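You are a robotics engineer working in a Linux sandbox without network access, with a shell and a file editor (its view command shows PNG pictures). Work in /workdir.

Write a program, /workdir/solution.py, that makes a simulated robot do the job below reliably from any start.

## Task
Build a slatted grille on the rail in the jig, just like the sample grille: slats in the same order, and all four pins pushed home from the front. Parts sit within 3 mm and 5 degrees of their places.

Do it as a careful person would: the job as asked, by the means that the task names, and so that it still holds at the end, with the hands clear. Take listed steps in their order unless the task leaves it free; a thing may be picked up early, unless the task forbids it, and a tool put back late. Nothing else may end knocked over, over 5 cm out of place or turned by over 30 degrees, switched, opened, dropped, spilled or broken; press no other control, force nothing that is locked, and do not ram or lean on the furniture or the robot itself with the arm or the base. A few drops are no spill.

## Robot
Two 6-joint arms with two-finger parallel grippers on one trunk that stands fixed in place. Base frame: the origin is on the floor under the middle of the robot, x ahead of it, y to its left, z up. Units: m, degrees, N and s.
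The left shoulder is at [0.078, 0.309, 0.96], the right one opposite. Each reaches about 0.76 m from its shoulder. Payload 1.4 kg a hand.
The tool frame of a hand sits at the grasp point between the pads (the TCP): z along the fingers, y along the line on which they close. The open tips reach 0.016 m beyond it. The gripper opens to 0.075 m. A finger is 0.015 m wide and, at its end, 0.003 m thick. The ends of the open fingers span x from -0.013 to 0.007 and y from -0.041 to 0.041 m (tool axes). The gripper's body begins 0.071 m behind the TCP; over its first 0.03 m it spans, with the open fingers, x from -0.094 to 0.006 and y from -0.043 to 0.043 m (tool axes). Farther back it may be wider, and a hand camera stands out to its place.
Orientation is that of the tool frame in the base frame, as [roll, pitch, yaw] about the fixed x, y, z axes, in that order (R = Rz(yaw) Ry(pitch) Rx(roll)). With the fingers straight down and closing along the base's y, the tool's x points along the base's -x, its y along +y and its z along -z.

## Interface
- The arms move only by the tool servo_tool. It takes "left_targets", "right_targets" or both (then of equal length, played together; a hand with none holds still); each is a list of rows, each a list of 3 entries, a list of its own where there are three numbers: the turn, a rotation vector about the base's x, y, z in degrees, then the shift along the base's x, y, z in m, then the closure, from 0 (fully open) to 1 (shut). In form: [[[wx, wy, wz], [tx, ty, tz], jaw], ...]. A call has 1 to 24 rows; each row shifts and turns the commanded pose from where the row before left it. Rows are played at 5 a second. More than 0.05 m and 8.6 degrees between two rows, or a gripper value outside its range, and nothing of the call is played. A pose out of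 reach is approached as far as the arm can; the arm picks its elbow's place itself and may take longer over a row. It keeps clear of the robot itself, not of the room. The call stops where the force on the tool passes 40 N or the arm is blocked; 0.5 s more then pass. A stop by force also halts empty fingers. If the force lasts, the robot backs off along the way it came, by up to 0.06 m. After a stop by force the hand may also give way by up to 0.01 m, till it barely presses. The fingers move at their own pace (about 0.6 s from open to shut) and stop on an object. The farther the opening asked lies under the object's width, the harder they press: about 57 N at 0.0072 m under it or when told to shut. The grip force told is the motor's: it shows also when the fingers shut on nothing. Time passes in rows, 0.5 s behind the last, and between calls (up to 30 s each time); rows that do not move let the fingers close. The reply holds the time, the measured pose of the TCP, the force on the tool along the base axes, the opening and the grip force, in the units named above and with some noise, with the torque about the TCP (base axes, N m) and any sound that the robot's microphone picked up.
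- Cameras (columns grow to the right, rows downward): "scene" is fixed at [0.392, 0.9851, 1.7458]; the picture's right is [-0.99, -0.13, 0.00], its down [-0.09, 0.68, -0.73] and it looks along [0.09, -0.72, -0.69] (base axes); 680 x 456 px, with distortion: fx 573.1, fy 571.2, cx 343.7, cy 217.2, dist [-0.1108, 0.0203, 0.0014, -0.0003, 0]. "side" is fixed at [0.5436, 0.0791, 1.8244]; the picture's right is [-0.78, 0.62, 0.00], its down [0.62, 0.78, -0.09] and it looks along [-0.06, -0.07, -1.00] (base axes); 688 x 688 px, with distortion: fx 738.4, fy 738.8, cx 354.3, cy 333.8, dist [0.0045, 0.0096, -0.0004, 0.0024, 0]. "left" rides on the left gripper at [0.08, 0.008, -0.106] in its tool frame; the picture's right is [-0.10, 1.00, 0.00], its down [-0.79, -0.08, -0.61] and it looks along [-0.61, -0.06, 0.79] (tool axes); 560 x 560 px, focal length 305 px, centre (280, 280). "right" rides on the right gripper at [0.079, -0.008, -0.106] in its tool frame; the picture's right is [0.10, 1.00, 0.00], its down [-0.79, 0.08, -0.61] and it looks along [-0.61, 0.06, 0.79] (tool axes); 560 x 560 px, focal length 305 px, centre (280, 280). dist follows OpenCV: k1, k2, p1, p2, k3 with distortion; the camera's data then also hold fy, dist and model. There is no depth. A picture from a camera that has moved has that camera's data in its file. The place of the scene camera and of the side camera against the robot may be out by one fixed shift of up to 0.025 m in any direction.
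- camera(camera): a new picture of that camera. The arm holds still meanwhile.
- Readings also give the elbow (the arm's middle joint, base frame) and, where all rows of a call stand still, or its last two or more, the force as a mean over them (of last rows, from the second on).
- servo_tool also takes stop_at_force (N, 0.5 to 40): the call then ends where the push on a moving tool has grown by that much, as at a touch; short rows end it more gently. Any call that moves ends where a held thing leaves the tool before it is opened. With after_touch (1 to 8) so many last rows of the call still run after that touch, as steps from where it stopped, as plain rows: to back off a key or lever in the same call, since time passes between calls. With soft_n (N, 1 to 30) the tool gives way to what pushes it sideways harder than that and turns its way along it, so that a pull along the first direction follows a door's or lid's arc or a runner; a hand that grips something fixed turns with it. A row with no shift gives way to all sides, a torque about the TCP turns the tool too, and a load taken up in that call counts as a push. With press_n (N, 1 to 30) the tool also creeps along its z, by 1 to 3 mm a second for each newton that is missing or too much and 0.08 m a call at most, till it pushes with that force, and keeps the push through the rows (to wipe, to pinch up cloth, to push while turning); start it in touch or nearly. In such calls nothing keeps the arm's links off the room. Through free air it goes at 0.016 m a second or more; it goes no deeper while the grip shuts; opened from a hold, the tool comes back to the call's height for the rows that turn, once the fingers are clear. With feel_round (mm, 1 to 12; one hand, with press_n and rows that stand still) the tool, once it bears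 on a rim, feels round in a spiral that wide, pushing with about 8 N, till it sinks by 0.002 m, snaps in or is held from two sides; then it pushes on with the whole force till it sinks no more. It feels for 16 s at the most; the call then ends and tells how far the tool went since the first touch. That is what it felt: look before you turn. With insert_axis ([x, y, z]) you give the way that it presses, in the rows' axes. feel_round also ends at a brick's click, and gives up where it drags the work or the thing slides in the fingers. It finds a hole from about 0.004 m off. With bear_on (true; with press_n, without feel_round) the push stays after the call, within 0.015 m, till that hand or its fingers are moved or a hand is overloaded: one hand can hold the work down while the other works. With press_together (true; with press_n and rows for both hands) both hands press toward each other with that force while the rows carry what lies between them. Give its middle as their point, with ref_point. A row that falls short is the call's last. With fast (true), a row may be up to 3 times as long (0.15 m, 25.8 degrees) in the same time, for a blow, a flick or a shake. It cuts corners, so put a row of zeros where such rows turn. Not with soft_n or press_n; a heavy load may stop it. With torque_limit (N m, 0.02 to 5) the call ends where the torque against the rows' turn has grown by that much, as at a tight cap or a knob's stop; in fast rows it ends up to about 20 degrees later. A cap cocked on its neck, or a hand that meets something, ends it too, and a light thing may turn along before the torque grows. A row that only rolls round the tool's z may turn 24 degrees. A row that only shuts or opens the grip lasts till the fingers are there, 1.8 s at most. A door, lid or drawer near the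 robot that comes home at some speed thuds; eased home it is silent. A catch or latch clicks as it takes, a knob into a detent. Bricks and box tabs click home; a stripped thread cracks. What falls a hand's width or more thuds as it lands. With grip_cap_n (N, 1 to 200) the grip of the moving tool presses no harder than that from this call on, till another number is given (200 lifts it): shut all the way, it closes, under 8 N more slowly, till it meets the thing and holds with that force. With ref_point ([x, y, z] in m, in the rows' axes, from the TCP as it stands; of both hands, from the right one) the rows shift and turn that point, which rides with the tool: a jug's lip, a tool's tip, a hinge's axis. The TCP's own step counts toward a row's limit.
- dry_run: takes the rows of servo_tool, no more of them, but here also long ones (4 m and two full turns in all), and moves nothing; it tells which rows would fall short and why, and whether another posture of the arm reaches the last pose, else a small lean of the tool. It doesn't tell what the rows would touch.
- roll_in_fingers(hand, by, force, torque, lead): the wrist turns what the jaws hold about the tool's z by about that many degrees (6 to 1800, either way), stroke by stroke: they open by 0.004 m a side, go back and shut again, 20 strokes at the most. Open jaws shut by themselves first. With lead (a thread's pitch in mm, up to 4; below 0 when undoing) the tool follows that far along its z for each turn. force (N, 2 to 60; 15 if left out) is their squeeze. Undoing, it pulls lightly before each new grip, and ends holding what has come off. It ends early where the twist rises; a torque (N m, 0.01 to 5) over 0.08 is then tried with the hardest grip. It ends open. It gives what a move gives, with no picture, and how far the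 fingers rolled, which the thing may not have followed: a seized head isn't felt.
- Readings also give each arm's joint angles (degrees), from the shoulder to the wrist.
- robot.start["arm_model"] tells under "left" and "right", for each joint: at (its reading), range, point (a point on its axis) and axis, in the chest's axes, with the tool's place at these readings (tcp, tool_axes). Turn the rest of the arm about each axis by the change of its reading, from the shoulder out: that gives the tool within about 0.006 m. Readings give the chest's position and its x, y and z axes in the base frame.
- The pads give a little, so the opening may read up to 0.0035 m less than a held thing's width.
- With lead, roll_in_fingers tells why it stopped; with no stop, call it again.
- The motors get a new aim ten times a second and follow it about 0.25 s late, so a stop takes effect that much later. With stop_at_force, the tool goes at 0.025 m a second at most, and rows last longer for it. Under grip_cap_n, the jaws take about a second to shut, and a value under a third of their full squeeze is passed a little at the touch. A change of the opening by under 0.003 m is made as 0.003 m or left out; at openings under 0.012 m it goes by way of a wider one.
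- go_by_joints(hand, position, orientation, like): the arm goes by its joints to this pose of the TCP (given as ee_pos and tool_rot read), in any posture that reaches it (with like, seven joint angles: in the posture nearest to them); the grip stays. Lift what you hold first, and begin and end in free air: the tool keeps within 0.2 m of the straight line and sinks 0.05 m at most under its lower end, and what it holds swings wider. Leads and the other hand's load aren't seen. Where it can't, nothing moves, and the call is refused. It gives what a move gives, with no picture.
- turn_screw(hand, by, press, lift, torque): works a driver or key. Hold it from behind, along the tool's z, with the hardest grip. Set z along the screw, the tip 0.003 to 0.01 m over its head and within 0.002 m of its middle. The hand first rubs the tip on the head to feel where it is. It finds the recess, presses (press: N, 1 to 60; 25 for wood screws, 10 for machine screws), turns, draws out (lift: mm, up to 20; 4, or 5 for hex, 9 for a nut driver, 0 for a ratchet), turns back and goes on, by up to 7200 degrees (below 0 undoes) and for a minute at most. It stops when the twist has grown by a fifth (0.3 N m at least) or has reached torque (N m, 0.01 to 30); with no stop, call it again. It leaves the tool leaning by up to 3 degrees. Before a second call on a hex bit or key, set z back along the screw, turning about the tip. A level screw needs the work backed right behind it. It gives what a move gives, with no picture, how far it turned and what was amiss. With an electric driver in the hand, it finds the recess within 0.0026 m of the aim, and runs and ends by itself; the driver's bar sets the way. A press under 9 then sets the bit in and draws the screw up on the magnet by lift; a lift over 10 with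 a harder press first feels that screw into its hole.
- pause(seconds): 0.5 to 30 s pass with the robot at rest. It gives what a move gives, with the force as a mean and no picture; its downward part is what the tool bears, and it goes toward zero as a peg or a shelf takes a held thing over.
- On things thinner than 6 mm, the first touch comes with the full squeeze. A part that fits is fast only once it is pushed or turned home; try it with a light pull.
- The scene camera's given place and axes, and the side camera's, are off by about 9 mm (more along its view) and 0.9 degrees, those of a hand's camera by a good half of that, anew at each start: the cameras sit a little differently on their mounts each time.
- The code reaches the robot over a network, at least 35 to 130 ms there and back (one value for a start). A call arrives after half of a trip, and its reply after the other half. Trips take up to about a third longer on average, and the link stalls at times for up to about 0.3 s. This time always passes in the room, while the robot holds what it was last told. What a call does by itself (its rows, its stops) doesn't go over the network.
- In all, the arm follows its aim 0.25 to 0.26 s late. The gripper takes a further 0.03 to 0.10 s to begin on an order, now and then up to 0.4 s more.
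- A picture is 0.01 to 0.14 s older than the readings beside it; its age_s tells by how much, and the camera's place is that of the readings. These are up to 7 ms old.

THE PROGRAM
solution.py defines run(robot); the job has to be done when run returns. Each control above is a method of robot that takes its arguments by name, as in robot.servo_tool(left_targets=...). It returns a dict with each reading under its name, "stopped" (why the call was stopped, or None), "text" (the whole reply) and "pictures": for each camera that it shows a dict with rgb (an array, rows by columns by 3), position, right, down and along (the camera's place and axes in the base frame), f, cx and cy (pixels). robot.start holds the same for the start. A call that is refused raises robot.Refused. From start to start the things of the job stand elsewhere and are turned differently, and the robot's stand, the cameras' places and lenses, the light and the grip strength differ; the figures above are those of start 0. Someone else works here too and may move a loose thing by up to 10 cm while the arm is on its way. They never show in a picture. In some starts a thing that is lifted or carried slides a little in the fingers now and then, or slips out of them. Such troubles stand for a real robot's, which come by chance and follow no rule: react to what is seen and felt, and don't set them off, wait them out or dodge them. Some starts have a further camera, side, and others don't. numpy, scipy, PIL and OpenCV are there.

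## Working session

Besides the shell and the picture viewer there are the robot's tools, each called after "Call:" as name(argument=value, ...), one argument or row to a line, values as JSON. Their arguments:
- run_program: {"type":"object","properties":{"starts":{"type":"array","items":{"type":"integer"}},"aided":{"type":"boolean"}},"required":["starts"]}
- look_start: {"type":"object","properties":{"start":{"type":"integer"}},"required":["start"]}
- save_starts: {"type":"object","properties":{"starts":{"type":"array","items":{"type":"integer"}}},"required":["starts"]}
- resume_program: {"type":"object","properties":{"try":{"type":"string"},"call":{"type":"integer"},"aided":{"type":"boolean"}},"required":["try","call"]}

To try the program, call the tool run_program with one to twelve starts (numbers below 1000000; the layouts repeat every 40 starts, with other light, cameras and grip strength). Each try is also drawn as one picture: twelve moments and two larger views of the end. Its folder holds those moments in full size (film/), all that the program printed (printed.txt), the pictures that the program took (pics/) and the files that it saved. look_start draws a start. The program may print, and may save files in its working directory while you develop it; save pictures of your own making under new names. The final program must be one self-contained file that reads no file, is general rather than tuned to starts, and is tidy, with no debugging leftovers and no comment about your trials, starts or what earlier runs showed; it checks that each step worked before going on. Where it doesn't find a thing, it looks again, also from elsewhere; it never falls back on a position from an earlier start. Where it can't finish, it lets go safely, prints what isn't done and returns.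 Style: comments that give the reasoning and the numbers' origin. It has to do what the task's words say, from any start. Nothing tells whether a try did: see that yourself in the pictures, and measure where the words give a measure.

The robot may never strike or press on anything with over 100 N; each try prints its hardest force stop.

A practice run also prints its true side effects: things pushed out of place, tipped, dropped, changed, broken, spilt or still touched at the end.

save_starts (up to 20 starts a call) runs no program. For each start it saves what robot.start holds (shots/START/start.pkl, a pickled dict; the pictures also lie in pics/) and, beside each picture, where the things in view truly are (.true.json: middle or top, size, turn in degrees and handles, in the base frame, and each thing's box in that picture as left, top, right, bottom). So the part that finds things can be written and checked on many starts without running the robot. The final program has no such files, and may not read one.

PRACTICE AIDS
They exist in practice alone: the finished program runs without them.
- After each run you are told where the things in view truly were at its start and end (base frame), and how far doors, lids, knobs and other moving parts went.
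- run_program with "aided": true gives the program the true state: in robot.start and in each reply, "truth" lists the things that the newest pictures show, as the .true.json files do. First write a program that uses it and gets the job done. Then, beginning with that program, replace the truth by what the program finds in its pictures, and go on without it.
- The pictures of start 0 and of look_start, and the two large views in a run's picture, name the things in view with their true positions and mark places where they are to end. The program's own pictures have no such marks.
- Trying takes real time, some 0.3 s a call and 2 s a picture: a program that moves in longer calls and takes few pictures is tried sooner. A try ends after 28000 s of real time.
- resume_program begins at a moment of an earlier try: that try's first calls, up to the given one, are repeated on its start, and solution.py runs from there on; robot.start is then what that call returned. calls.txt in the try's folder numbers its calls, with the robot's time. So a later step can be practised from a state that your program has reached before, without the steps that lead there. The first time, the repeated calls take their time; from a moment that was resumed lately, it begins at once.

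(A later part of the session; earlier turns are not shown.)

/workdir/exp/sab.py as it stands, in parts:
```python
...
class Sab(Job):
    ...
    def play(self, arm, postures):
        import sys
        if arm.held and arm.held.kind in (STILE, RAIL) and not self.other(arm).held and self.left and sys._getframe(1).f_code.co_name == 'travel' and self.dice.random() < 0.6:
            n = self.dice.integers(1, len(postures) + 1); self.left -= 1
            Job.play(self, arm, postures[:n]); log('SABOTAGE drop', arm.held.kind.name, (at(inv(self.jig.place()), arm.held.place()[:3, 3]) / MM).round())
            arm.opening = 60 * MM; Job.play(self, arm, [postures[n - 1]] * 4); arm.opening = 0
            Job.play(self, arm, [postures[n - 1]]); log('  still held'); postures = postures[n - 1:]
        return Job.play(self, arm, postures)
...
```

Call:
run_program(
  starts=[6,12,30,0,2,9,10,13,21,33],
  aided=true,
)

```text
start 6: the program ran to its end; ended at 1107 s after 541 calls; force stops 0; side effects: none; picture: runs/035_start6/film.png
truly, at the start (base frame, m): grille stile middle [0.361, 0.119, 0.749], turned -7.0 degrees; grille stile middle [0.441, 0.058, 0.749], turned 10.0 degrees; white slat middle [0.355, -0.2, 0.754], turned -90.0 degrees; beech slat middle [0.355, 0.34, 0.758], turned -90.0 degrees; walnut slat middle [0.507, -0.2, 0.754], turned -90.0 degrees; beech slat middle [0.393, 0.34, 0.758], turned -90.0 degrees; white slat middle [0.393, -0.2, 0.754], turned -90.0 degrees; beech slat middle [0.431, 0.34, 0.758], turned -90.0 degrees; white slat middle [0.431, -0.2, 0.754], turned -90.0 degrees; beech slat middle [0.469, 0.34, 0.758], turned -90.0 degrees; walnut slat middle [0.545, -0.2, 0.754], turned -90.0 degrees; beech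 slat middle [0.507, 0.34, 0.758], turned -90.0 degrees; white slat middle [0.469, -0.2, 0.754], turned -90.0 degrees; top grille rail middle [0.68, -0.064, 0.756], turned -99.0 degrees; walnut pin middle [0.62, 0.407, 0.757], turned -90.0 degrees; walnut pin middle [0.62, 0.362, 0.757], turned -90.0 degrees
truly, at the end (base frame, m): grille stile middle [0.545, 0.157, 0.909], turned -90.0 degrees; grille stile middle [0.545, -0.017, 0.909], turned 90.0 degrees; white slat middle [0.545, 0.069, 0.826], turned 90.0 degrees; beech slat middle [0.545, 0.071, 0.843], turned -90.0 degrees; walnut slat middle [0.545, 0.07, 0.859], turned 90.0 degrees; beech slat middle [0.393, 0.34, 0.758], turned -90.0 degrees; white slat middle [0.393, -0.2, 0.754], turned -90.0 degrees; beech slat middle [0.431, 0.34, 0.758], turned -90.0 degrees; white slat middle [0.431, -0.2, 0.754], turned -90.0 degrees; beech slat middle [0.469, 0.34, 0.758], turned -90.0 degrees; walnut slat middle [0.545, -0.2, 0.754], turned -90.0 degrees; beech slat middle [0.507, 0.34, 0.758], turned -90.0 degrees; white slat middle [0.469, -0.2, 0.754], turned -90.0 degrees; top grille rail middle [0.545, 0.07, 1.015], turned -90.0 degrees; walnut pin middle [0.62, 0.407, 0.757], turned -90.0 degrees; walnut pin middle [0.62, 0.362, 0.757], turned -90.0 degrees
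all recovered

start 12: the program ran to its end; ended at 1021 s after 497 calls; force stops 0; side effects: none; picture: runs/035_start12/film.png
truly, at the start (base frame, m): grille stile middle [0.317, 0.073, 0.749], turned -3.0 degrees; grille stile middle [0.409, 0.035, 0.749], turned 10.0 degrees; white slat middle [0.305, -0.2, 0.754], turned -90.0 degrees; beech slat middle [0.305, 0.34, 0.758], turned -90.0 degrees; walnut slat middle [0.457, -0.2, 0.754], turned -90.0 degrees; beech slat middle [0.343, 0.34, 0.758], turned -90.0 degrees; white slat middle [0.343, -0.2, 0.754], turned -90.0 degrees; beech slat middle [0.381, 0.34, 0.758], turned -90.0 degrees; white slat middle [0.381, -0.2, 0.754], turned -90.0 degrees; beech slat middle [0.419, 0.34, 0.758], turned -90.0 degrees; walnut slat middle [0.495, -0.2, 0.754], turned -90.0 degrees; beech slat middle [0.457, 0.34, 0.758], turned -90.0 degrees; white slat middle [0.419, -0.2, 0.754], turned -90.0 degrees; top grille rail middle [0.573, -0.189, 0.756], turned -64.0 degrees; walnut pin middle [0.57, 0.408, 0.757], turned -90.0 degrees; walnut pin middle [0.57, 0.363, 0.757], turned -90.0 degrees
truly, at the end (base frame, m): grille stile middle [0.495, 0.157, 0.909], turned -90.0 degrees; grille stile middle [0.495, -0.017, 0.909], turned 90.0 degrees; white slat middle [0.495, 0.07, 0.826], turned 90.0 degrees; beech slat middle [0.495, 0.07, 0.843], turned -90.0 degrees; walnut slat middle [0.495, 0.071, 0.859], turned 90.0 degrees; beech slat middle [0.343, 0.34, 0.758], turned -90.0 degrees; white slat middle [0.343, -0.2, 0.754], turned -90.0 degrees; beech slat middle [0.381, 0.34, 0.758], turned -90.0 degrees; white slat middle [0.381, -0.2, 0.754], turned -90.0 degrees; beech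 slat middle [0.419, 0.34, 0.758], turned -90.0 degrees; walnut slat middle [0.495, -0.2, 0.754], turned -90.0 degrees; beech slat middle [0.457, 0.34, 0.758], turned -90.0 degrees; white slat middle [0.419, -0.2, 0.754], turned -90.0 degrees; top grille rail middle [0.495, 0.07, 1.015], turned 90.0 degrees; walnut pin middle [0.57, 0.408, 0.757], turned -90.0 degrees; walnut pin middle [0.57, 0.363, 0.757], turned -90.0 degrees
all recovered

start 30: the program ran to its end; ended at 220 s after 104 calls; force stops 0; side effects: none; picture: runs/035_start30/film.png
truly, at the start (base frame, m): grille stile middle [0.312, 0.181, 0.749], turned 2.0 degrees; grille stile middle [0.382, 0.145, 0.749], turned 5.0 degrees; white slat middle [0.305, -0.15, 0.754], turned -90.0 degrees; beech slat middle [0.305, 0.39, 0.758], turned -90.0 degrees; walnut slat middle [0.457, -0.15, 0.754], turned -90.0 degrees; beech slat middle [0.343, 0.39, 0.758], turned -90.0 degrees; white slat middle [0.343, -0.15, 0.754], turned -90.0 degrees; beech slat middle [0.381, 0.39, 0.758], turned -90.0 degrees; white slat middle [0.381, -0.15, 0.754], turned -90.0 degrees; beech slat middle [0.419, 0.39, 0.758], turned -90.0 degrees; walnut slat middle [0.495, -0.15, 0.754], turned -90.0 degrees; beech slat middle [0.457, 0.39, 0.758], turned -90.0 degrees; white slat middle [0.419, -0.15, 0.754], turned -90.0 degrees; top grille rail middle [0.598, -0.033, 0.756], turned -94.0 degrees; walnut pin middle [0.57, 0.457, 0.757], turned -90.0 degrees; walnut pin middle [0.57, 0.412, 0.757], turned -90.0 degrees
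truly, at the end (base frame, m): grille stile middle [0.495, 0.207, 0.909], turned -90.0 degrees; grille stile middle [0.652, 0.047, 0.749], turned -166.0 degrees; white slat middle [0.305, -0.15, 0.754], turned -90.0 degrees; beech slat middle [0.305, 0.39, 0.758], turned -90.0 degrees; walnut slat middle [0.457, -0.15, 0.754], turned -90.0 degrees; beech slat middle [0.343, 0.39, 0.758], turned -90.0 degrees; white slat middle [0.343, -0.15, 0.754], turned -90.0 degrees; beech slat middle [0.381, 0.39, 0.758], turned -90.0 degrees; white slat middle [0.381, -0.15, 0.754], turned -90.0 degrees; beech slat middle [0.419, 0.39, 0.758], turned -90.0 degrees; walnut slat middle [0.495, -0.15, 0.754], turned -90.0 degrees; beech slat middle [0.457, 0.39, 0.758], turned -90.0 degrees; white slat middle [0.419, -0.15, 0.754], turned -90.0 degrees; top grille rail middle [0.595, -0.033, 0.756], turned -95.0 degrees; walnut pin middle [0.57, 0.457, 0.757], turned -90.0 degrees; walnut pin middle [0.57, 0.412, 0.757], turned -90.0 degrees
FAILED at 1 no way to pick up the stile

start 0: the program ran to its end; ended at 125 s after 60 calls; force stops 0; side effects: none; picture: runs/035_start0/film.png
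truly, at the start (base frame, m): grille stile middle [0.412, 0.041, 0.749], turned -8.0 degrees; grille stile middle [0.503, 0.041, 0.749], turned -9.0 degrees; white slat middle [0.405, -0.25, 0.754], turned -90.0 degrees; beech slat middle [0.405, 0.29, 0.758], turned -90.0 degrees; walnut slat middle [0.557, -0.25, 0.754], turned -90.0 degrees; beech slat middle [0.443, 0.29, 0.758], turned -90.0 degrees; white slat middle [0.443, -0.25, 0.754], turned -90.0 degrees; beech slat middle [0.481, 0.29, 0.758], turned -90.0 degrees; white slat middle [0.481, -0.25, 0.754], turned -90.0 degrees; beech slat middle [0.519, 0.29, 0.758], turned -90.0 degrees; walnut slat middle [0.595, -0.25, 0.754], turned -90.0 degrees; beech slat middle [0.557, 0.29, 0.758], turned -90.0 degrees; white slat middle [0.519, -0.25, 0.754], turned -90.0 degrees; top grille rail middle [0.731, -0.158, 0.756], turned -108.0 degrees; walnut pin middle [0.67, 0.358, 0.757], turned -90.0 degrees; walnut pin middle [0.67, 0.313, 0.757], turned -90.0 degrees
truly, at the end (base frame, m): grille stile middle [0.692, 0.039, 0.753], turned 32.0 degrees; grille stile middle [0.503, 0.041, 0.749], turned -9.0 degrees; white slat middle [0.405, -0.25, 0.754], turned -90.0 degrees; beech slat middle [0.405, 0.29, 0.758], turned -90.0 degrees; walnut slat middle [0.557, -0.25, 0.754], turned -90.0 degrees; beech slat middle [0.443, 0.29, 0.758], turned -90.0 degrees; white slat middle [0.443, -0.25, 0.754], turned -90.0 degrees; beech slat middle [0.481, 0.29, 0.758], turned -90.0 degrees; white slat middle [0.481, -0.25, 0.754], turned -90.0 degrees; beech slat middle [0.519, 0.29, 0.758], turned -90.0 degrees; walnut slat middle [0.595, -0.25, 0.754], turned -90.0 degrees; beech slat middle [0.557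, 0.29, 0.758], turned -90.0 degrees; white slat middle [0.519, -0.25, 0.754], turned -90.0 degrees; top grille rail middle [0.731, -0.158, 0.756], turned -108.0 degrees; walnut pin middle [0.67, 0.358, 0.757], turned -90.0 degrees; walnut pin middle [0.67, 0.313, 0.757], turned -90.0 degrees
FAILED at 0 no way to pick up the stile

start 2: the program ran to its end; ended at 2528 s after 954 calls; force stops 0; side effects: none; picture: runs/035_start2/film.png
truly, at the start (base frame, m): grille stile middle [0.251, -0.079, 0.749], turned 10.0 degrees; grille stile middle [0.363, -0.015, 0.749], turned 6.0 degrees; white slat middle [0.255, -0.3, 0.754], turned -90.0 degrees; beech slat middle [0.255, 0.24, 0.758], turned -90.0 degrees; walnut slat middle [0.407, -0.3, 0.754], turned -90.0 degrees; beech slat middle [0.293, 0.24, 0.758], turned -90.0 degrees; white slat middle [0.293, -0.3, 0.754], turned -90.0 degrees; beech slat middle [0.331, 0.24, 0.758], turned -90.0 degrees; white slat middle [0.331, -0.3, 0.754], turned -90.0 degrees; beech slat middle [0.369, 0.24, 0.758], turned -90.0 degrees; walnut slat middle [0.445, -0.3, 0.754], turned -90.0 degrees; beech slat middle [0.407, 0.24, 0.758], turned -90.0 degrees; white slat middle [0.369, -0.3, 0.754], turned -90.0 degrees; top grille rail middle [0.629, -0.283, 0.756], turned -58.0 degrees; walnut pin middle [0.52, 0.307, 0.757], turned -90.0 degrees; walnut pin middle [0.52, 0.262, 0.757], turned -90.0 degrees
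truly, at the end (base frame, m): grille stile middle [0.454, -0.025, 0.883], turned -101.0 degrees; grille stile middle [0.445, -0.118, 0.91], turned 90.0 degrees; white slat middle [0.255, -0.3, 0.754], turned -90.0 degrees; beech slat middle [0.255, 0.24, 0.758], turned -90.0 degrees; walnut slat middle [0.407, -0.3, 0.754], turned -90.0 degrees; beech slat middle [0.293, 0.24, 0.758], turned -90.0 degrees; white slat middle [0.293, -0.3, 0.754], turned -90.0 degrees; beech slat middle [0.331, 0.24, 0.758], turned -90.0 degrees; white slat middle [0.331, -0.3, 0.754], turned -90.0 degrees; beech slat middle [0.369, 0.24, 0.758], turned -90.0 degrees; walnut slat middle [0.445, -0.3, 0.754], turned -90.0 degrees; beech slat middle [0.407, 0.24, 0.758], turned -90.0 degrees; white slat middle [0.369, -0.3, 0.754], turned -90.0 degrees; top grille rail middle [0.629, -0.283, 0.756], turned -58.0 degrees; walnut pin middle [0.52, 0.307, 0.757], turned -90.0 degrees; walnut pin middle [0.52, 0.262, 0.757], turned -90.0 degrees
FAILED at 2 the stile is not where it was

start 9: the program ran to its end; ended at 152 s after 66 calls; force stops 0; side effects: none; picture: runs/035_start9/film.png
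truly, at the start (base frame, m): grille stile middle [0.356, 0.007, 0.749], turned 6.0 degrees; grille stile middle [0.437, 0.066, 0.749], turned 15.0 degrees; white slat middle [0.355, -0.25, 0.754], turned -90.0 degrees; beech slat middle [0.355, 0.29, 0.758], turned -90.0 degrees; walnut slat middle [0.507, -0.25, 0.754], turned -90.0 degrees; beech slat middle [0.393, 0.29, 0.758], turned -90.0 degrees; white slat middle [0.393, -0.25, 0.754], turned -90.0 degrees; beech slat middle [0.431, 0.29, 0.758], turned -90.0 degrees; white slat middle [0.431, -0.25, 0.754], turned -90.0 degrees; beech slat middle [0.469, 0.29, 0.758], turned -90.0 degrees; walnut slat middle [0.545, -0.25, 0.754], turned -90.0 degrees; beech slat middle [0.507, 0.29, 0.758], turned -90.0 degrees; white slat middle [0.469, -0.25, 0.754], turned -90.0 degrees; top grille rail middle [0.682, -0.178, 0.756], turned 68.0 degrees; walnut pin middle [0.62, 0.358, 0.757], turned -90.0 degrees; walnut pin middle [0.62, 0.313, 0.757], turned -90.0 degrees
truly, at the end (base frame, m): grille stile middle [0.492, 0.074, 0.749], turned 0.0 degrees; grille stile middle [0.437, 0.066, 0.749], turned 14.0 degrees; white slat middle [0.355, -0.25, 0.754], turned -90.0 degrees; beech slat middle [0.355, 0.29, 0.758], turned -90.0 degrees; walnut slat middle [0.507, -0.25, 0.754], turned -90.0 degrees; beech slat middle [0.393, 0.29, 0.758], turned -90.0 degrees; white slat middle [0.393, -0.25, 0.754], turned -90.0 degrees; beech slat middle [0.431, 0.29, 0.758], turned -90.0 degrees; white slat middle [0.431, -0.25, 0.754], turned -90.0 degrees; beech slat middle [0.469, 0.29, 0.758], turned -90.0 degrees; walnut slat middle [0.545, -0.25, 0.754], turned -90.0 degrees; beech slat middle [0.507, 0.29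, 0.758], turned -90.0 degrees; white slat middle [0.469, -0.25, 0.754], turned -90.0 degrees; top grille rail middle [0.682, -0.178, 0.756], turned 68.0 degrees; walnut pin middle [0.62, 0.358, 0.757], turned -90.0 degrees; walnut pin middle [0.62, 0.313, 0.757], turned -90.0 degrees
FAILED at 0 no way to pick up the stile

start 10: the program ran to its end; ended at 1609 s after 707 calls; force stops 1, the hardest at 146 N; side effects: none; picture: runs/035_start10/film.png
truly, at the start (base frame, m): grille stile middle [0.347, -0.048, 0.749], turned -2.0 degrees; grille stile middle [0.422, -0.117, 0.749], turned 4.0 degrees; white slat middle [0.355, -0.35, 0.754], turned -90.0 degrees; beech slat middle [0.355, 0.19, 0.758], turned -90.0 degrees; walnut slat middle [0.507, -0.35, 0.754], turned -90.0 degrees; beech slat middle [0.393, 0.19, 0.758], turned -90.0 degrees; white slat middle [0.393, -0.35, 0.754], turned -90.0 degrees; beech slat middle [0.431, 0.19, 0.758], turned -90.0 degrees; white slat middle [0.431, -0.35, 0.754], turned -90.0 degrees; beech slat middle [0.469, 0.19, 0.758], turned -90.0 degrees; walnut slat middle [0.545, -0.35, 0.754], turned -90.0 degrees; beech slat middle [0.507, 0.19, 0.758], turned -90.0 degrees; white slat middle [0.469, -0.35, 0.754], turned -90.0 degrees; top grille rail middle [0.695, -0.229, 0.756], turned -60.0 degrees; walnut pin middle [0.62, 0.257, 0.757], turned -90.0 degrees; walnut pin middle [0.62, 0.212, 0.757], turned -90.0 degrees
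truly, at the end (base frame, m): grille stile middle [0.545, -0.167, 0.909], turned 90.0 degrees; grille stile middle [0.545, 0.007, 0.909], turned -90.0 degrees; white slat middle [0.545, -0.079, 0.826], turned -90.0 degrees; beech slat middle [0.545, -0.08, 0.843], turned -90.0 degrees; walnut slat middle [0.545, -0.079, 0.859], turned -90.0 degrees; beech slat middle [0.393, 0.19, 0.758], turned -90.0 degrees; white slat middle [0.393, -0.35, 0.754], turned -90.0 degrees; beech slat middle [0.431, 0.19, 0.758], turned -90.0 degrees; white slat middle [0.431, -0.35, 0.754], turned -90.0 degrees; beech slat middle [0.469, 0.19, 0.758], turned -90.0 degrees; walnut slat middle [0.545, -0.35, 0.754], turned -90.0 degrees; beech slat middle [0.507, 0.19, 0.758], turned -90.0 degrees; white slat middle [0.469, -0.35, 0.754], turned -90.0 degrees; top grille rail middle [0.545, -0.08, 1.015], turned 90.0 degrees; walnut pin middle [0.62, 0.257, 0.757], turned -90.0 degrees; walnut pin middle [0.62, 0.212, 0.757], turned -90.0 degrees
all recovered

start 13: the program ran to its end; ended at 185 s after 86 calls; force stops 0; side effects: none; picture: runs/035_start13/film.png
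truly, at the start (base frame, m): grille stile middle [0.399, 0.115, 0.749], turned -1.0 degrees; grille stile middle [0.484, 0.092, 0.749], turned -2.0 degrees; white slat middle [0.405, -0.2, 0.754], turned -90.0 degrees; beech slat middle [0.405, 0.34, 0.758], turned -90.0 degrees; walnut slat middle [0.557, -0.2, 0.754], turned -90.0 degrees; beech slat middle [0.443, 0.34, 0.758], turned -90.0 degrees; white slat middle [0.443, -0.2, 0.754], turned -90.0 degrees; beech slat middle [0.481, 0.34, 0.758], turned -90.0 degrees; white slat middle [0.481, -0.2, 0.754], turned -90.0 degrees; beech slat middle [0.519, 0.34, 0.758], turned -90.0 degrees; walnut slat middle [0.595, -0.2, 0.754], turned -90.0 degrees; beech slat middle [0.557, 0.34, 0.758], turned -90.0 degrees; white slat middle [0.519, -0.2, 0.754], turned -90.0 degrees; top grille rail middle [0.687, -0.199, 0.756], turned 96.0 degrees; walnut pin middle [0.67, 0.408, 0.757], turned -90.0 degrees; walnut pin middle [0.67, 0.363, 0.757], turned -90.0 degrees
truly, at the end (base frame, m): grille stile middle [0.595, 0.158, 0.909], turned -90.0 degrees; grille stile middle [0.796, 0.046, 0.749], turned 63.0 degrees; white slat middle [0.405, -0.2, 0.754], turned -90.0 degrees; beech slat middle [0.405, 0.34, 0.758], turned -90.0 degrees; walnut slat middle [0.557, -0.2, 0.754], turned -90.0 degrees; beech slat middle [0.443, 0.34, 0.758], turned -90.0 degrees; white slat middle [0.443, -0.2, 0.754], turned -90.0 degrees; beech slat middle [0.481, 0.34, 0.758], turned -90.0 degrees; white slat middle [0.481, -0.2, 0.754], turned -90.0 degrees; beech slat middle [0.519, 0.34, 0.758], turned -90.0 degrees; walnut slat middle [0.595, -0.2, 0.754], turned -90.0 degrees; beech slat middle [0.557, 0.34, 0.758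], turned -90.0 degrees; white slat middle [0.519, -0.2, 0.754], turned -90.0 degrees; top grille rail middle [0.687, -0.199, 0.756], turned 96.0 degrees; walnut pin middle [0.67, 0.408, 0.757], turned -90.0 degrees; walnut pin middle [0.67, 0.363, 0.757], turned -90.0 degrees
FAILED at 1 no way to pick up the stile

start 21: the program ran to its end; ended at 2222 s after 869 calls; force stops 0; side effects: sd stile l on the floor; picture: runs/035_start21/film.png
truly, at the start (base frame, m): grille stile middle [0.255, 0.003, 0.749], turned -5.0 degrees; grille stile middle [0.315, -0.091, 0.749], turned 4.0 degrees; white slat middle [0.255, -0.3, 0.754], turned -90.0 degrees; beech slat middle [0.255, 0.24, 0.758], turned -90.0 degrees; walnut slat middle [0.407, -0.3, 0.754], turned -90.0 degrees; beech slat middle [0.293, 0.24, 0.758], turned -90.0 degrees; white slat middle [0.293, -0.3, 0.754], turned -90.0 degrees; beech slat middle [0.331, 0.24, 0.758], turned -90.0 degrees; white slat middle [0.331, -0.3, 0.754], turned -90.0 degrees; beech slat middle [0.369, 0.24, 0.758], turned -90.0 degrees; walnut slat middle [0.445, -0.3, 0.754], turned -90.0 degrees; beech slat middle [0.407, 0.24, 0.758], turned -90.0 degrees; white slat middle [0.369, -0.3, 0.754], turned -90.0 degrees; top grille rail middle [0.621, -0.291, 0.756], turned -63.0 degrees; walnut pin middle [0.52, 0.307, 0.757], turned -90.0 degrees; walnut pin middle [0.52, 0.262, 0.757], turned -90.0 degrees
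truly, at the end (base frame, m): grille stile middle [0.51, 0.658, 0.009], turned -110.0 degrees; grille stile middle [0.316, -0.093, 0.749], turned 3.0 degrees; white slat middle [0.255, -0.3, 0.754], turned -90.0 degrees; beech slat middle [0.255, 0.24, 0.758], turned -90.0 degrees; walnut slat middle [0.407, -0.3, 0.754], turned -90.0 degrees; beech slat middle [0.293, 0.24, 0.758], turned -90.0 degrees; white slat middle [0.293, -0.3, 0.754], turned -90.0 degrees; beech slat middle [0.331, 0.24, 0.758], turned -90.0 degrees; white slat middle [0.331, -0.3, 0.754], turned -90.0 degrees; beech slat middle [0.369, 0.24, 0.758], turned -90.0 degrees; walnut slat middle [0.445, -0.3, 0.754], turned -90.0 degrees; beech slat middle [0.407, 0.24, 0.758], turned -90.0 degrees; white slat middle [0.369, -0.3, 0.754], turned -90.0 degrees; top grille rail middle [0.621, -0.291, 0.756], turned -63.0 degrees; walnut pin middle [0.521, 0.308, 0.757], turned -133.0 degrees; walnut pin middle [0.52, 0.262, 0.757], turned -48.0 degrees
FAILED at 0 the stile is not where it was

start 33: the program ran to its end; ended at 464 s after 243 calls; force stops 0; side effects: none; picture: runs/035_start33/film.png
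truly, at the start (base frame, m): grille stile middle [0.315, 0.123, 0.749], turned 2.0 degrees; grille stile middle [0.41, 0.13, 0.749], turned 3.0 degrees; white slat middle [0.305, -0.2, 0.754], turned -90.0 degrees; beech slat middle [0.305, 0.34, 0.758], turned -90.0 degrees; walnut slat middle [0.457, -0.2, 0.754], turned -90.0 degrees; beech slat middle [0.343, 0.34, 0.758], turned -90.0 degrees; white slat middle [0.343, -0.2, 0.754], turned -90.0 degrees; beech slat middle [0.381, 0.34, 0.758], turned -90.0 degrees; white slat middle [0.381, -0.2, 0.754], turned -90.0 degrees; beech slat middle [0.419, 0.34, 0.758], turned -90.0 degrees; walnut slat middle [0.495, -0.2, 0.754], turned -90.0 degrees; beech slat middle [0.457, 0.34, 0.758], turned -90.0 degrees; white slat middle [0.419, -0.2, 0.754], turned -90.0 degrees; top grille rail middle [0.641, -0.163, 0.756], turned 118.0 degrees; walnut pin middle [0.57, 0.407, 0.757], turned -90.0 degrees; walnut pin middle [0.57, 0.362, 0.757], turned -90.0 degrees
truly, at the end (base frame, m): grille stile middle [0.301, 0.193, 0.749], turned 96.0 degrees; grille stile middle [0.495, -0.017, 0.909], turned 91.0 degrees; white slat middle [0.391, 0.073, 0.746], turned -60.0 degrees; beech slat middle [0.305, 0.34, 0.758], turned -90.0 degrees; walnut slat middle [0.457, -0.2, 0.754], turned -90.0 degrees; beech slat middle [0.343, 0.34, 0.758], turned -90.0 degrees; white slat middle [0.343, -0.2, 0.754], turned -90.0 degrees; beech slat middle [0.381, 0.34, 0.758], turned -90.0 degrees; white slat middle [0.381, -0.2, 0.754], turned -90.0 degrees; beech slat middle [0.419, 0.34, 0.758], turned -90.0 degrees; walnut slat middle [0.495, -0.2, 0.754], turned -90.0 degrees; beech slat middle [0.457, 0.34, 0.758],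 turned -90.0 degrees; white slat middle [0.419, -0.2, 0.754], turned -90.0 degrees; top grille rail middle [0.641, -0.163, 0.756], turned 118.0 degrees; walnut pin middle [0.57, 0.407, 0.757], turned -90.0 degrees; walnut pin middle [0.57, 0.362, 0.757], turned -90.0 degrees
FAILED at 3 the right hand met something
```

```bash
cd /workdir; for s in 6 12 30 0 2 9 10 13 21 33; do echo "== $s"; grep -E "SABOTAGE|TROUBLE|DRAG|UNSTACK|SET|part (stile|top)|stopped in" runs/035_start$s/out.txt | grep -v "is not where it was.*play>lose" | awk -F'[][]' '$2>42' | sed -e 's/  */ /g' -e 's/SABOTAGE //' -e 's/TROUBLE the//' -e 's/DRAG \([a-z]* [0-9.]*\).*/DRAG \1/' -e 's/ [a-z_]*>[a-z_]*>\([a-z_]*>[a-z_]*\)$/ \1/' -e 's/mv.*stopped in/STOP/' | uniq | cut -c1-70 | tr '\n' ';' | cut -c1-1300; echo; done
```

```text
== 6
[50] part top rail 0.96 [ 0.678 -0.062 0.756];[77] SET stile;[85] drop stile [-66. -40. 116.];[91] part stile 0.9 [0.455 0.019 0.753];[99] drop stile [-74. -58. 170.];[105] part stile 0.93 [0.364 0.003 0.749];[132] SET stile;[183] SET white slat;[196] pull -1 0.0;[201]  stile is not where it was proud>lose;[209] part stile 0.96 [0.366 0.018 0.749];[209] UNSTACK white slat right;[223] STOP row 6 (right hand): the held thing left the tool; the comma;[260] SET stile;[300] SET white slat;[350] SET beech slat;[422]  walnut slat didn't go in set_slat>seek;[455] SET walnut slat;[463] drop top rail [124. -73. 220.];[468]  right arm was stopped on its way view>travel;[472] part top rail 0.96 [ 0.651 -0.003 0.749];[472] TROUBLE no way to pick up the top rail take_up>draw_near;[472] DRAG right 2.5;[484] part top rail 0.87 [ 0.634 -0.036 0.749];[509] drop top rail [-14. -20. 311.];[541] SET top rail;

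== 12
[50] drop stile [ 0. 68. 207.];[61]  right hand met something seek>settle;[67] drop stile [ 0. 71. 207.];[94] SET stile;[115] drop stile [ 3. -40. 229.];[124]  stile can't be made out in the fingers bring>check_hold;[125] drop stile [ 2. -63. 221.];[134]  stile can't be made out in the fingers bring>check_hold;[143] part stile 0.97 [0.307 0.044 0.749];[170] SET stile;[219] SET white slat;[231] pull 1 0.0;[236]  stile is not where it was proud>lose;[244] part stile 0.94 [0.337 0.164 0.749];[244] UNSTACK white slat left;[286] SET stile;[335] SET white slat;[384] SET beech slat;[434] SET walnut slat;[442] drop top rail [-116. -85. 106.];[448] part top rail 0.95 [0.395 0.036 0.749];[456] drop top rail [-86. -31. 273.];[462] part top rail 0.96 [ 0.35 -0.014 0.749];[497] SET top rail;

== 30
[48] part stile 0.98 [0.328 0.184 0.749];[76] SET stile;[85] drop stile [ 10. -61. 215.];[93] part stile 0.92 [0.669 0.015 0.749];[93] DRAG left 2.5;[104] part stile 0.94 [0.662 0.051 0.749];[104] TROUBLE no way to pick up the stile take_up>draw_near;

== 0
[49] drop stile [-24. 68. 219.];[60] part stile 0.92 [0.687 0.037 0.753];[60] TROUBLE no way to pick up the stile take_up>draw_near;

== 2
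[55] part top rail 0.95 [ 0.625 -0.286 0.756];[56] STOP row 23 (right hand): the arm was blocked (arm near the robot;[56]  right arm was stopped on its way hover_over>travel;[84] SET stile;[93] drop stile [ 51. -76. 228.];[100] part stile 0.73 [ 0.63 -0.143 0.749];[109] drop stile [ 11. -72. 193.];[120] part stile 0.96 [ 0.265 -0.05 0.749];[148] SET stile;[152]  stile is not where it was proud>lose;[251] part top rail 0.97 [ 0.623 -0.286 0.756];[284]  stile is not where it was proud>lose;[382] part top rail 0.95 [ 0.624 -0.286 0.756];[415]  stile is not where it was proud>lose;[512] part top rail 0.95 [ 0.624 -0.286 0.756];[545]  stile is not where it was proud>lose;[644] part top rail 0.97 [ 0.624 -0.286 0.756];[680]  stile is not where it was proud>lose;[777] part top rail 0.86 [ 0.624 -0.286 0.756];[811]  stile is not where it was proud>lose;[821]  right arm was stopped on its way view>travel;[921] part top rail 0.98 [ 0.623 -0.286 0.756];[954]  stile is not where it was proud>lose;

== 9
[43] drop stile [-79. 41. 112.];[53] part stile 0.96 [0.472 0.074 0.757];[62]  stile is not where it was pick>lose;[66] part stile 0.95 [0.483 0.075 0.749];[66] TROUBLE no way to pick up the stile take_up>draw_near;

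== 10
[47] drop stile [-13. 41. 210.];[127] part stile 0.97 [ 0.387 -0.124 0.749];[131] part stile 0.87 [ 0.458 -0.041 0.791];[131] part top rail 0.79 [ 0.694 -0.233 0.756];[140] drop stile [ -4. 49. 248.];[143]  right arm was stopped on its way bring>travel;[144] STOP row 15 (right hand): the arm was blocked (hand on something;[144]  right arm was stopped on its way put_down>travel;[146]  right arm was stopped on its way bring>travel;[148] STOP row 15 (right hand): the force on the tool passed its limit;[150]  right arm was stopped on its way view>travel;[230] part stile 0.89 [ 0.466 -0.094 0.792];[238] part top rail 0.96 [ 0.694 -0.234 0.756];[258] part stile 0.95 [ 0.413 -0.017 0.766];[298] SET stile;[308] drop stile [-91. 51. 148.];[314] part stile 0.93 [ 0.448 -0.075 0.749];[322] drop stile [-104. -60. 152.];[328] part stile 0.91 [ 0.386 -0.024 0.749];[356] SET stile;[412] SET white slat;[424] pull -1 0.0;[429]  stile is not where it was proud>lose;[433] part stile 0.89 [ 0.363 -0.164 0.749];[433] UNSTACK white slat right;[481] SET stile;[531] SET white slat;[608] SET beech slat;[660] SET walnut slat;[707] SET top rail;

== 13
[44] part top rail 0.97 [ 0.677 -0.2 0.756];[70] SET stile;[79] drop stile [ 17. -63. 227.];[86] part stile 0.88 [0.788 0.043 0.749];[86] TROUBLE no way to pick up the stile take_up>draw_near;

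== 21
[58] part top rail 0.98 [ 0.616 -0.292 0.756];[67] drop stile [-128. 45. 89.];[73] part stile 0.95 [0.299 0.035 0.749];[80] drop stile [ 23. 179. 270.];[156] part stile 0.84 [ 0.31 -0.093 0.749];[169] part top rail 0.8 [ 0.615 -0.291 0.756];[213]  stile is not where it was proud>lose;[286] part stile 0.93 [ 0.31 -0.093 0.749];[310] part top rail 0.98 [ 0.615 -0.291 0.756];[343]  stile is not where it was proud>lose;[415] part stile 0.93 [ 0.31 -0.092 0.749];[419] part top rail 0.93 [ 0.615 -0.291 0.756];[472]  stile is not where it was proud>lose;[544] part stile 0.97 [ 0.31 -0.093 0.749];[568] part top rail 0.98 [ 0.615 -0.291 0.756];[601]  stile is not where it was proud>lose;[677] part stile 0.93 [ 0.31 -0.093 0.749];[689] part top rail 0.94 [ 0.614 -0.29 0.756];[735]  stile is not where it was proud>lose;[809] part stile 0.95 [ 0.31 -0.092 0.749];[834] part top rail 0.95 [ 0.615 -0.291 0.756];[869]  stile is not where it was proud>lose;

== 33
[51] part stile 0.96 [0.311 0.119 0.749];[51] part stile 0.92 [0.406 0.126 0.749];[55] part top rail 0.95 [ 0.635 -0.169 0.756];[81] SET stile;[89] drop stile [ -0. -69. 205.];[115] SET stile;[163] SET white slat;[176] pull 1 0.0;[181]  stile is not where it was proud>lose;[193] part stile 0.9 [0.298 0.188 0.749];[193] UNSTACK white slat left;[219]  right hand met something pick>settle;[223]  right hand met something pick>settle;[227]  right hand met something pick>settle;[231]  right hand met something pick>settle;[235]  right hand met something pick>settle;[239]  right hand met something pick>settle;[243]  right hand met something pick>settle;
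```

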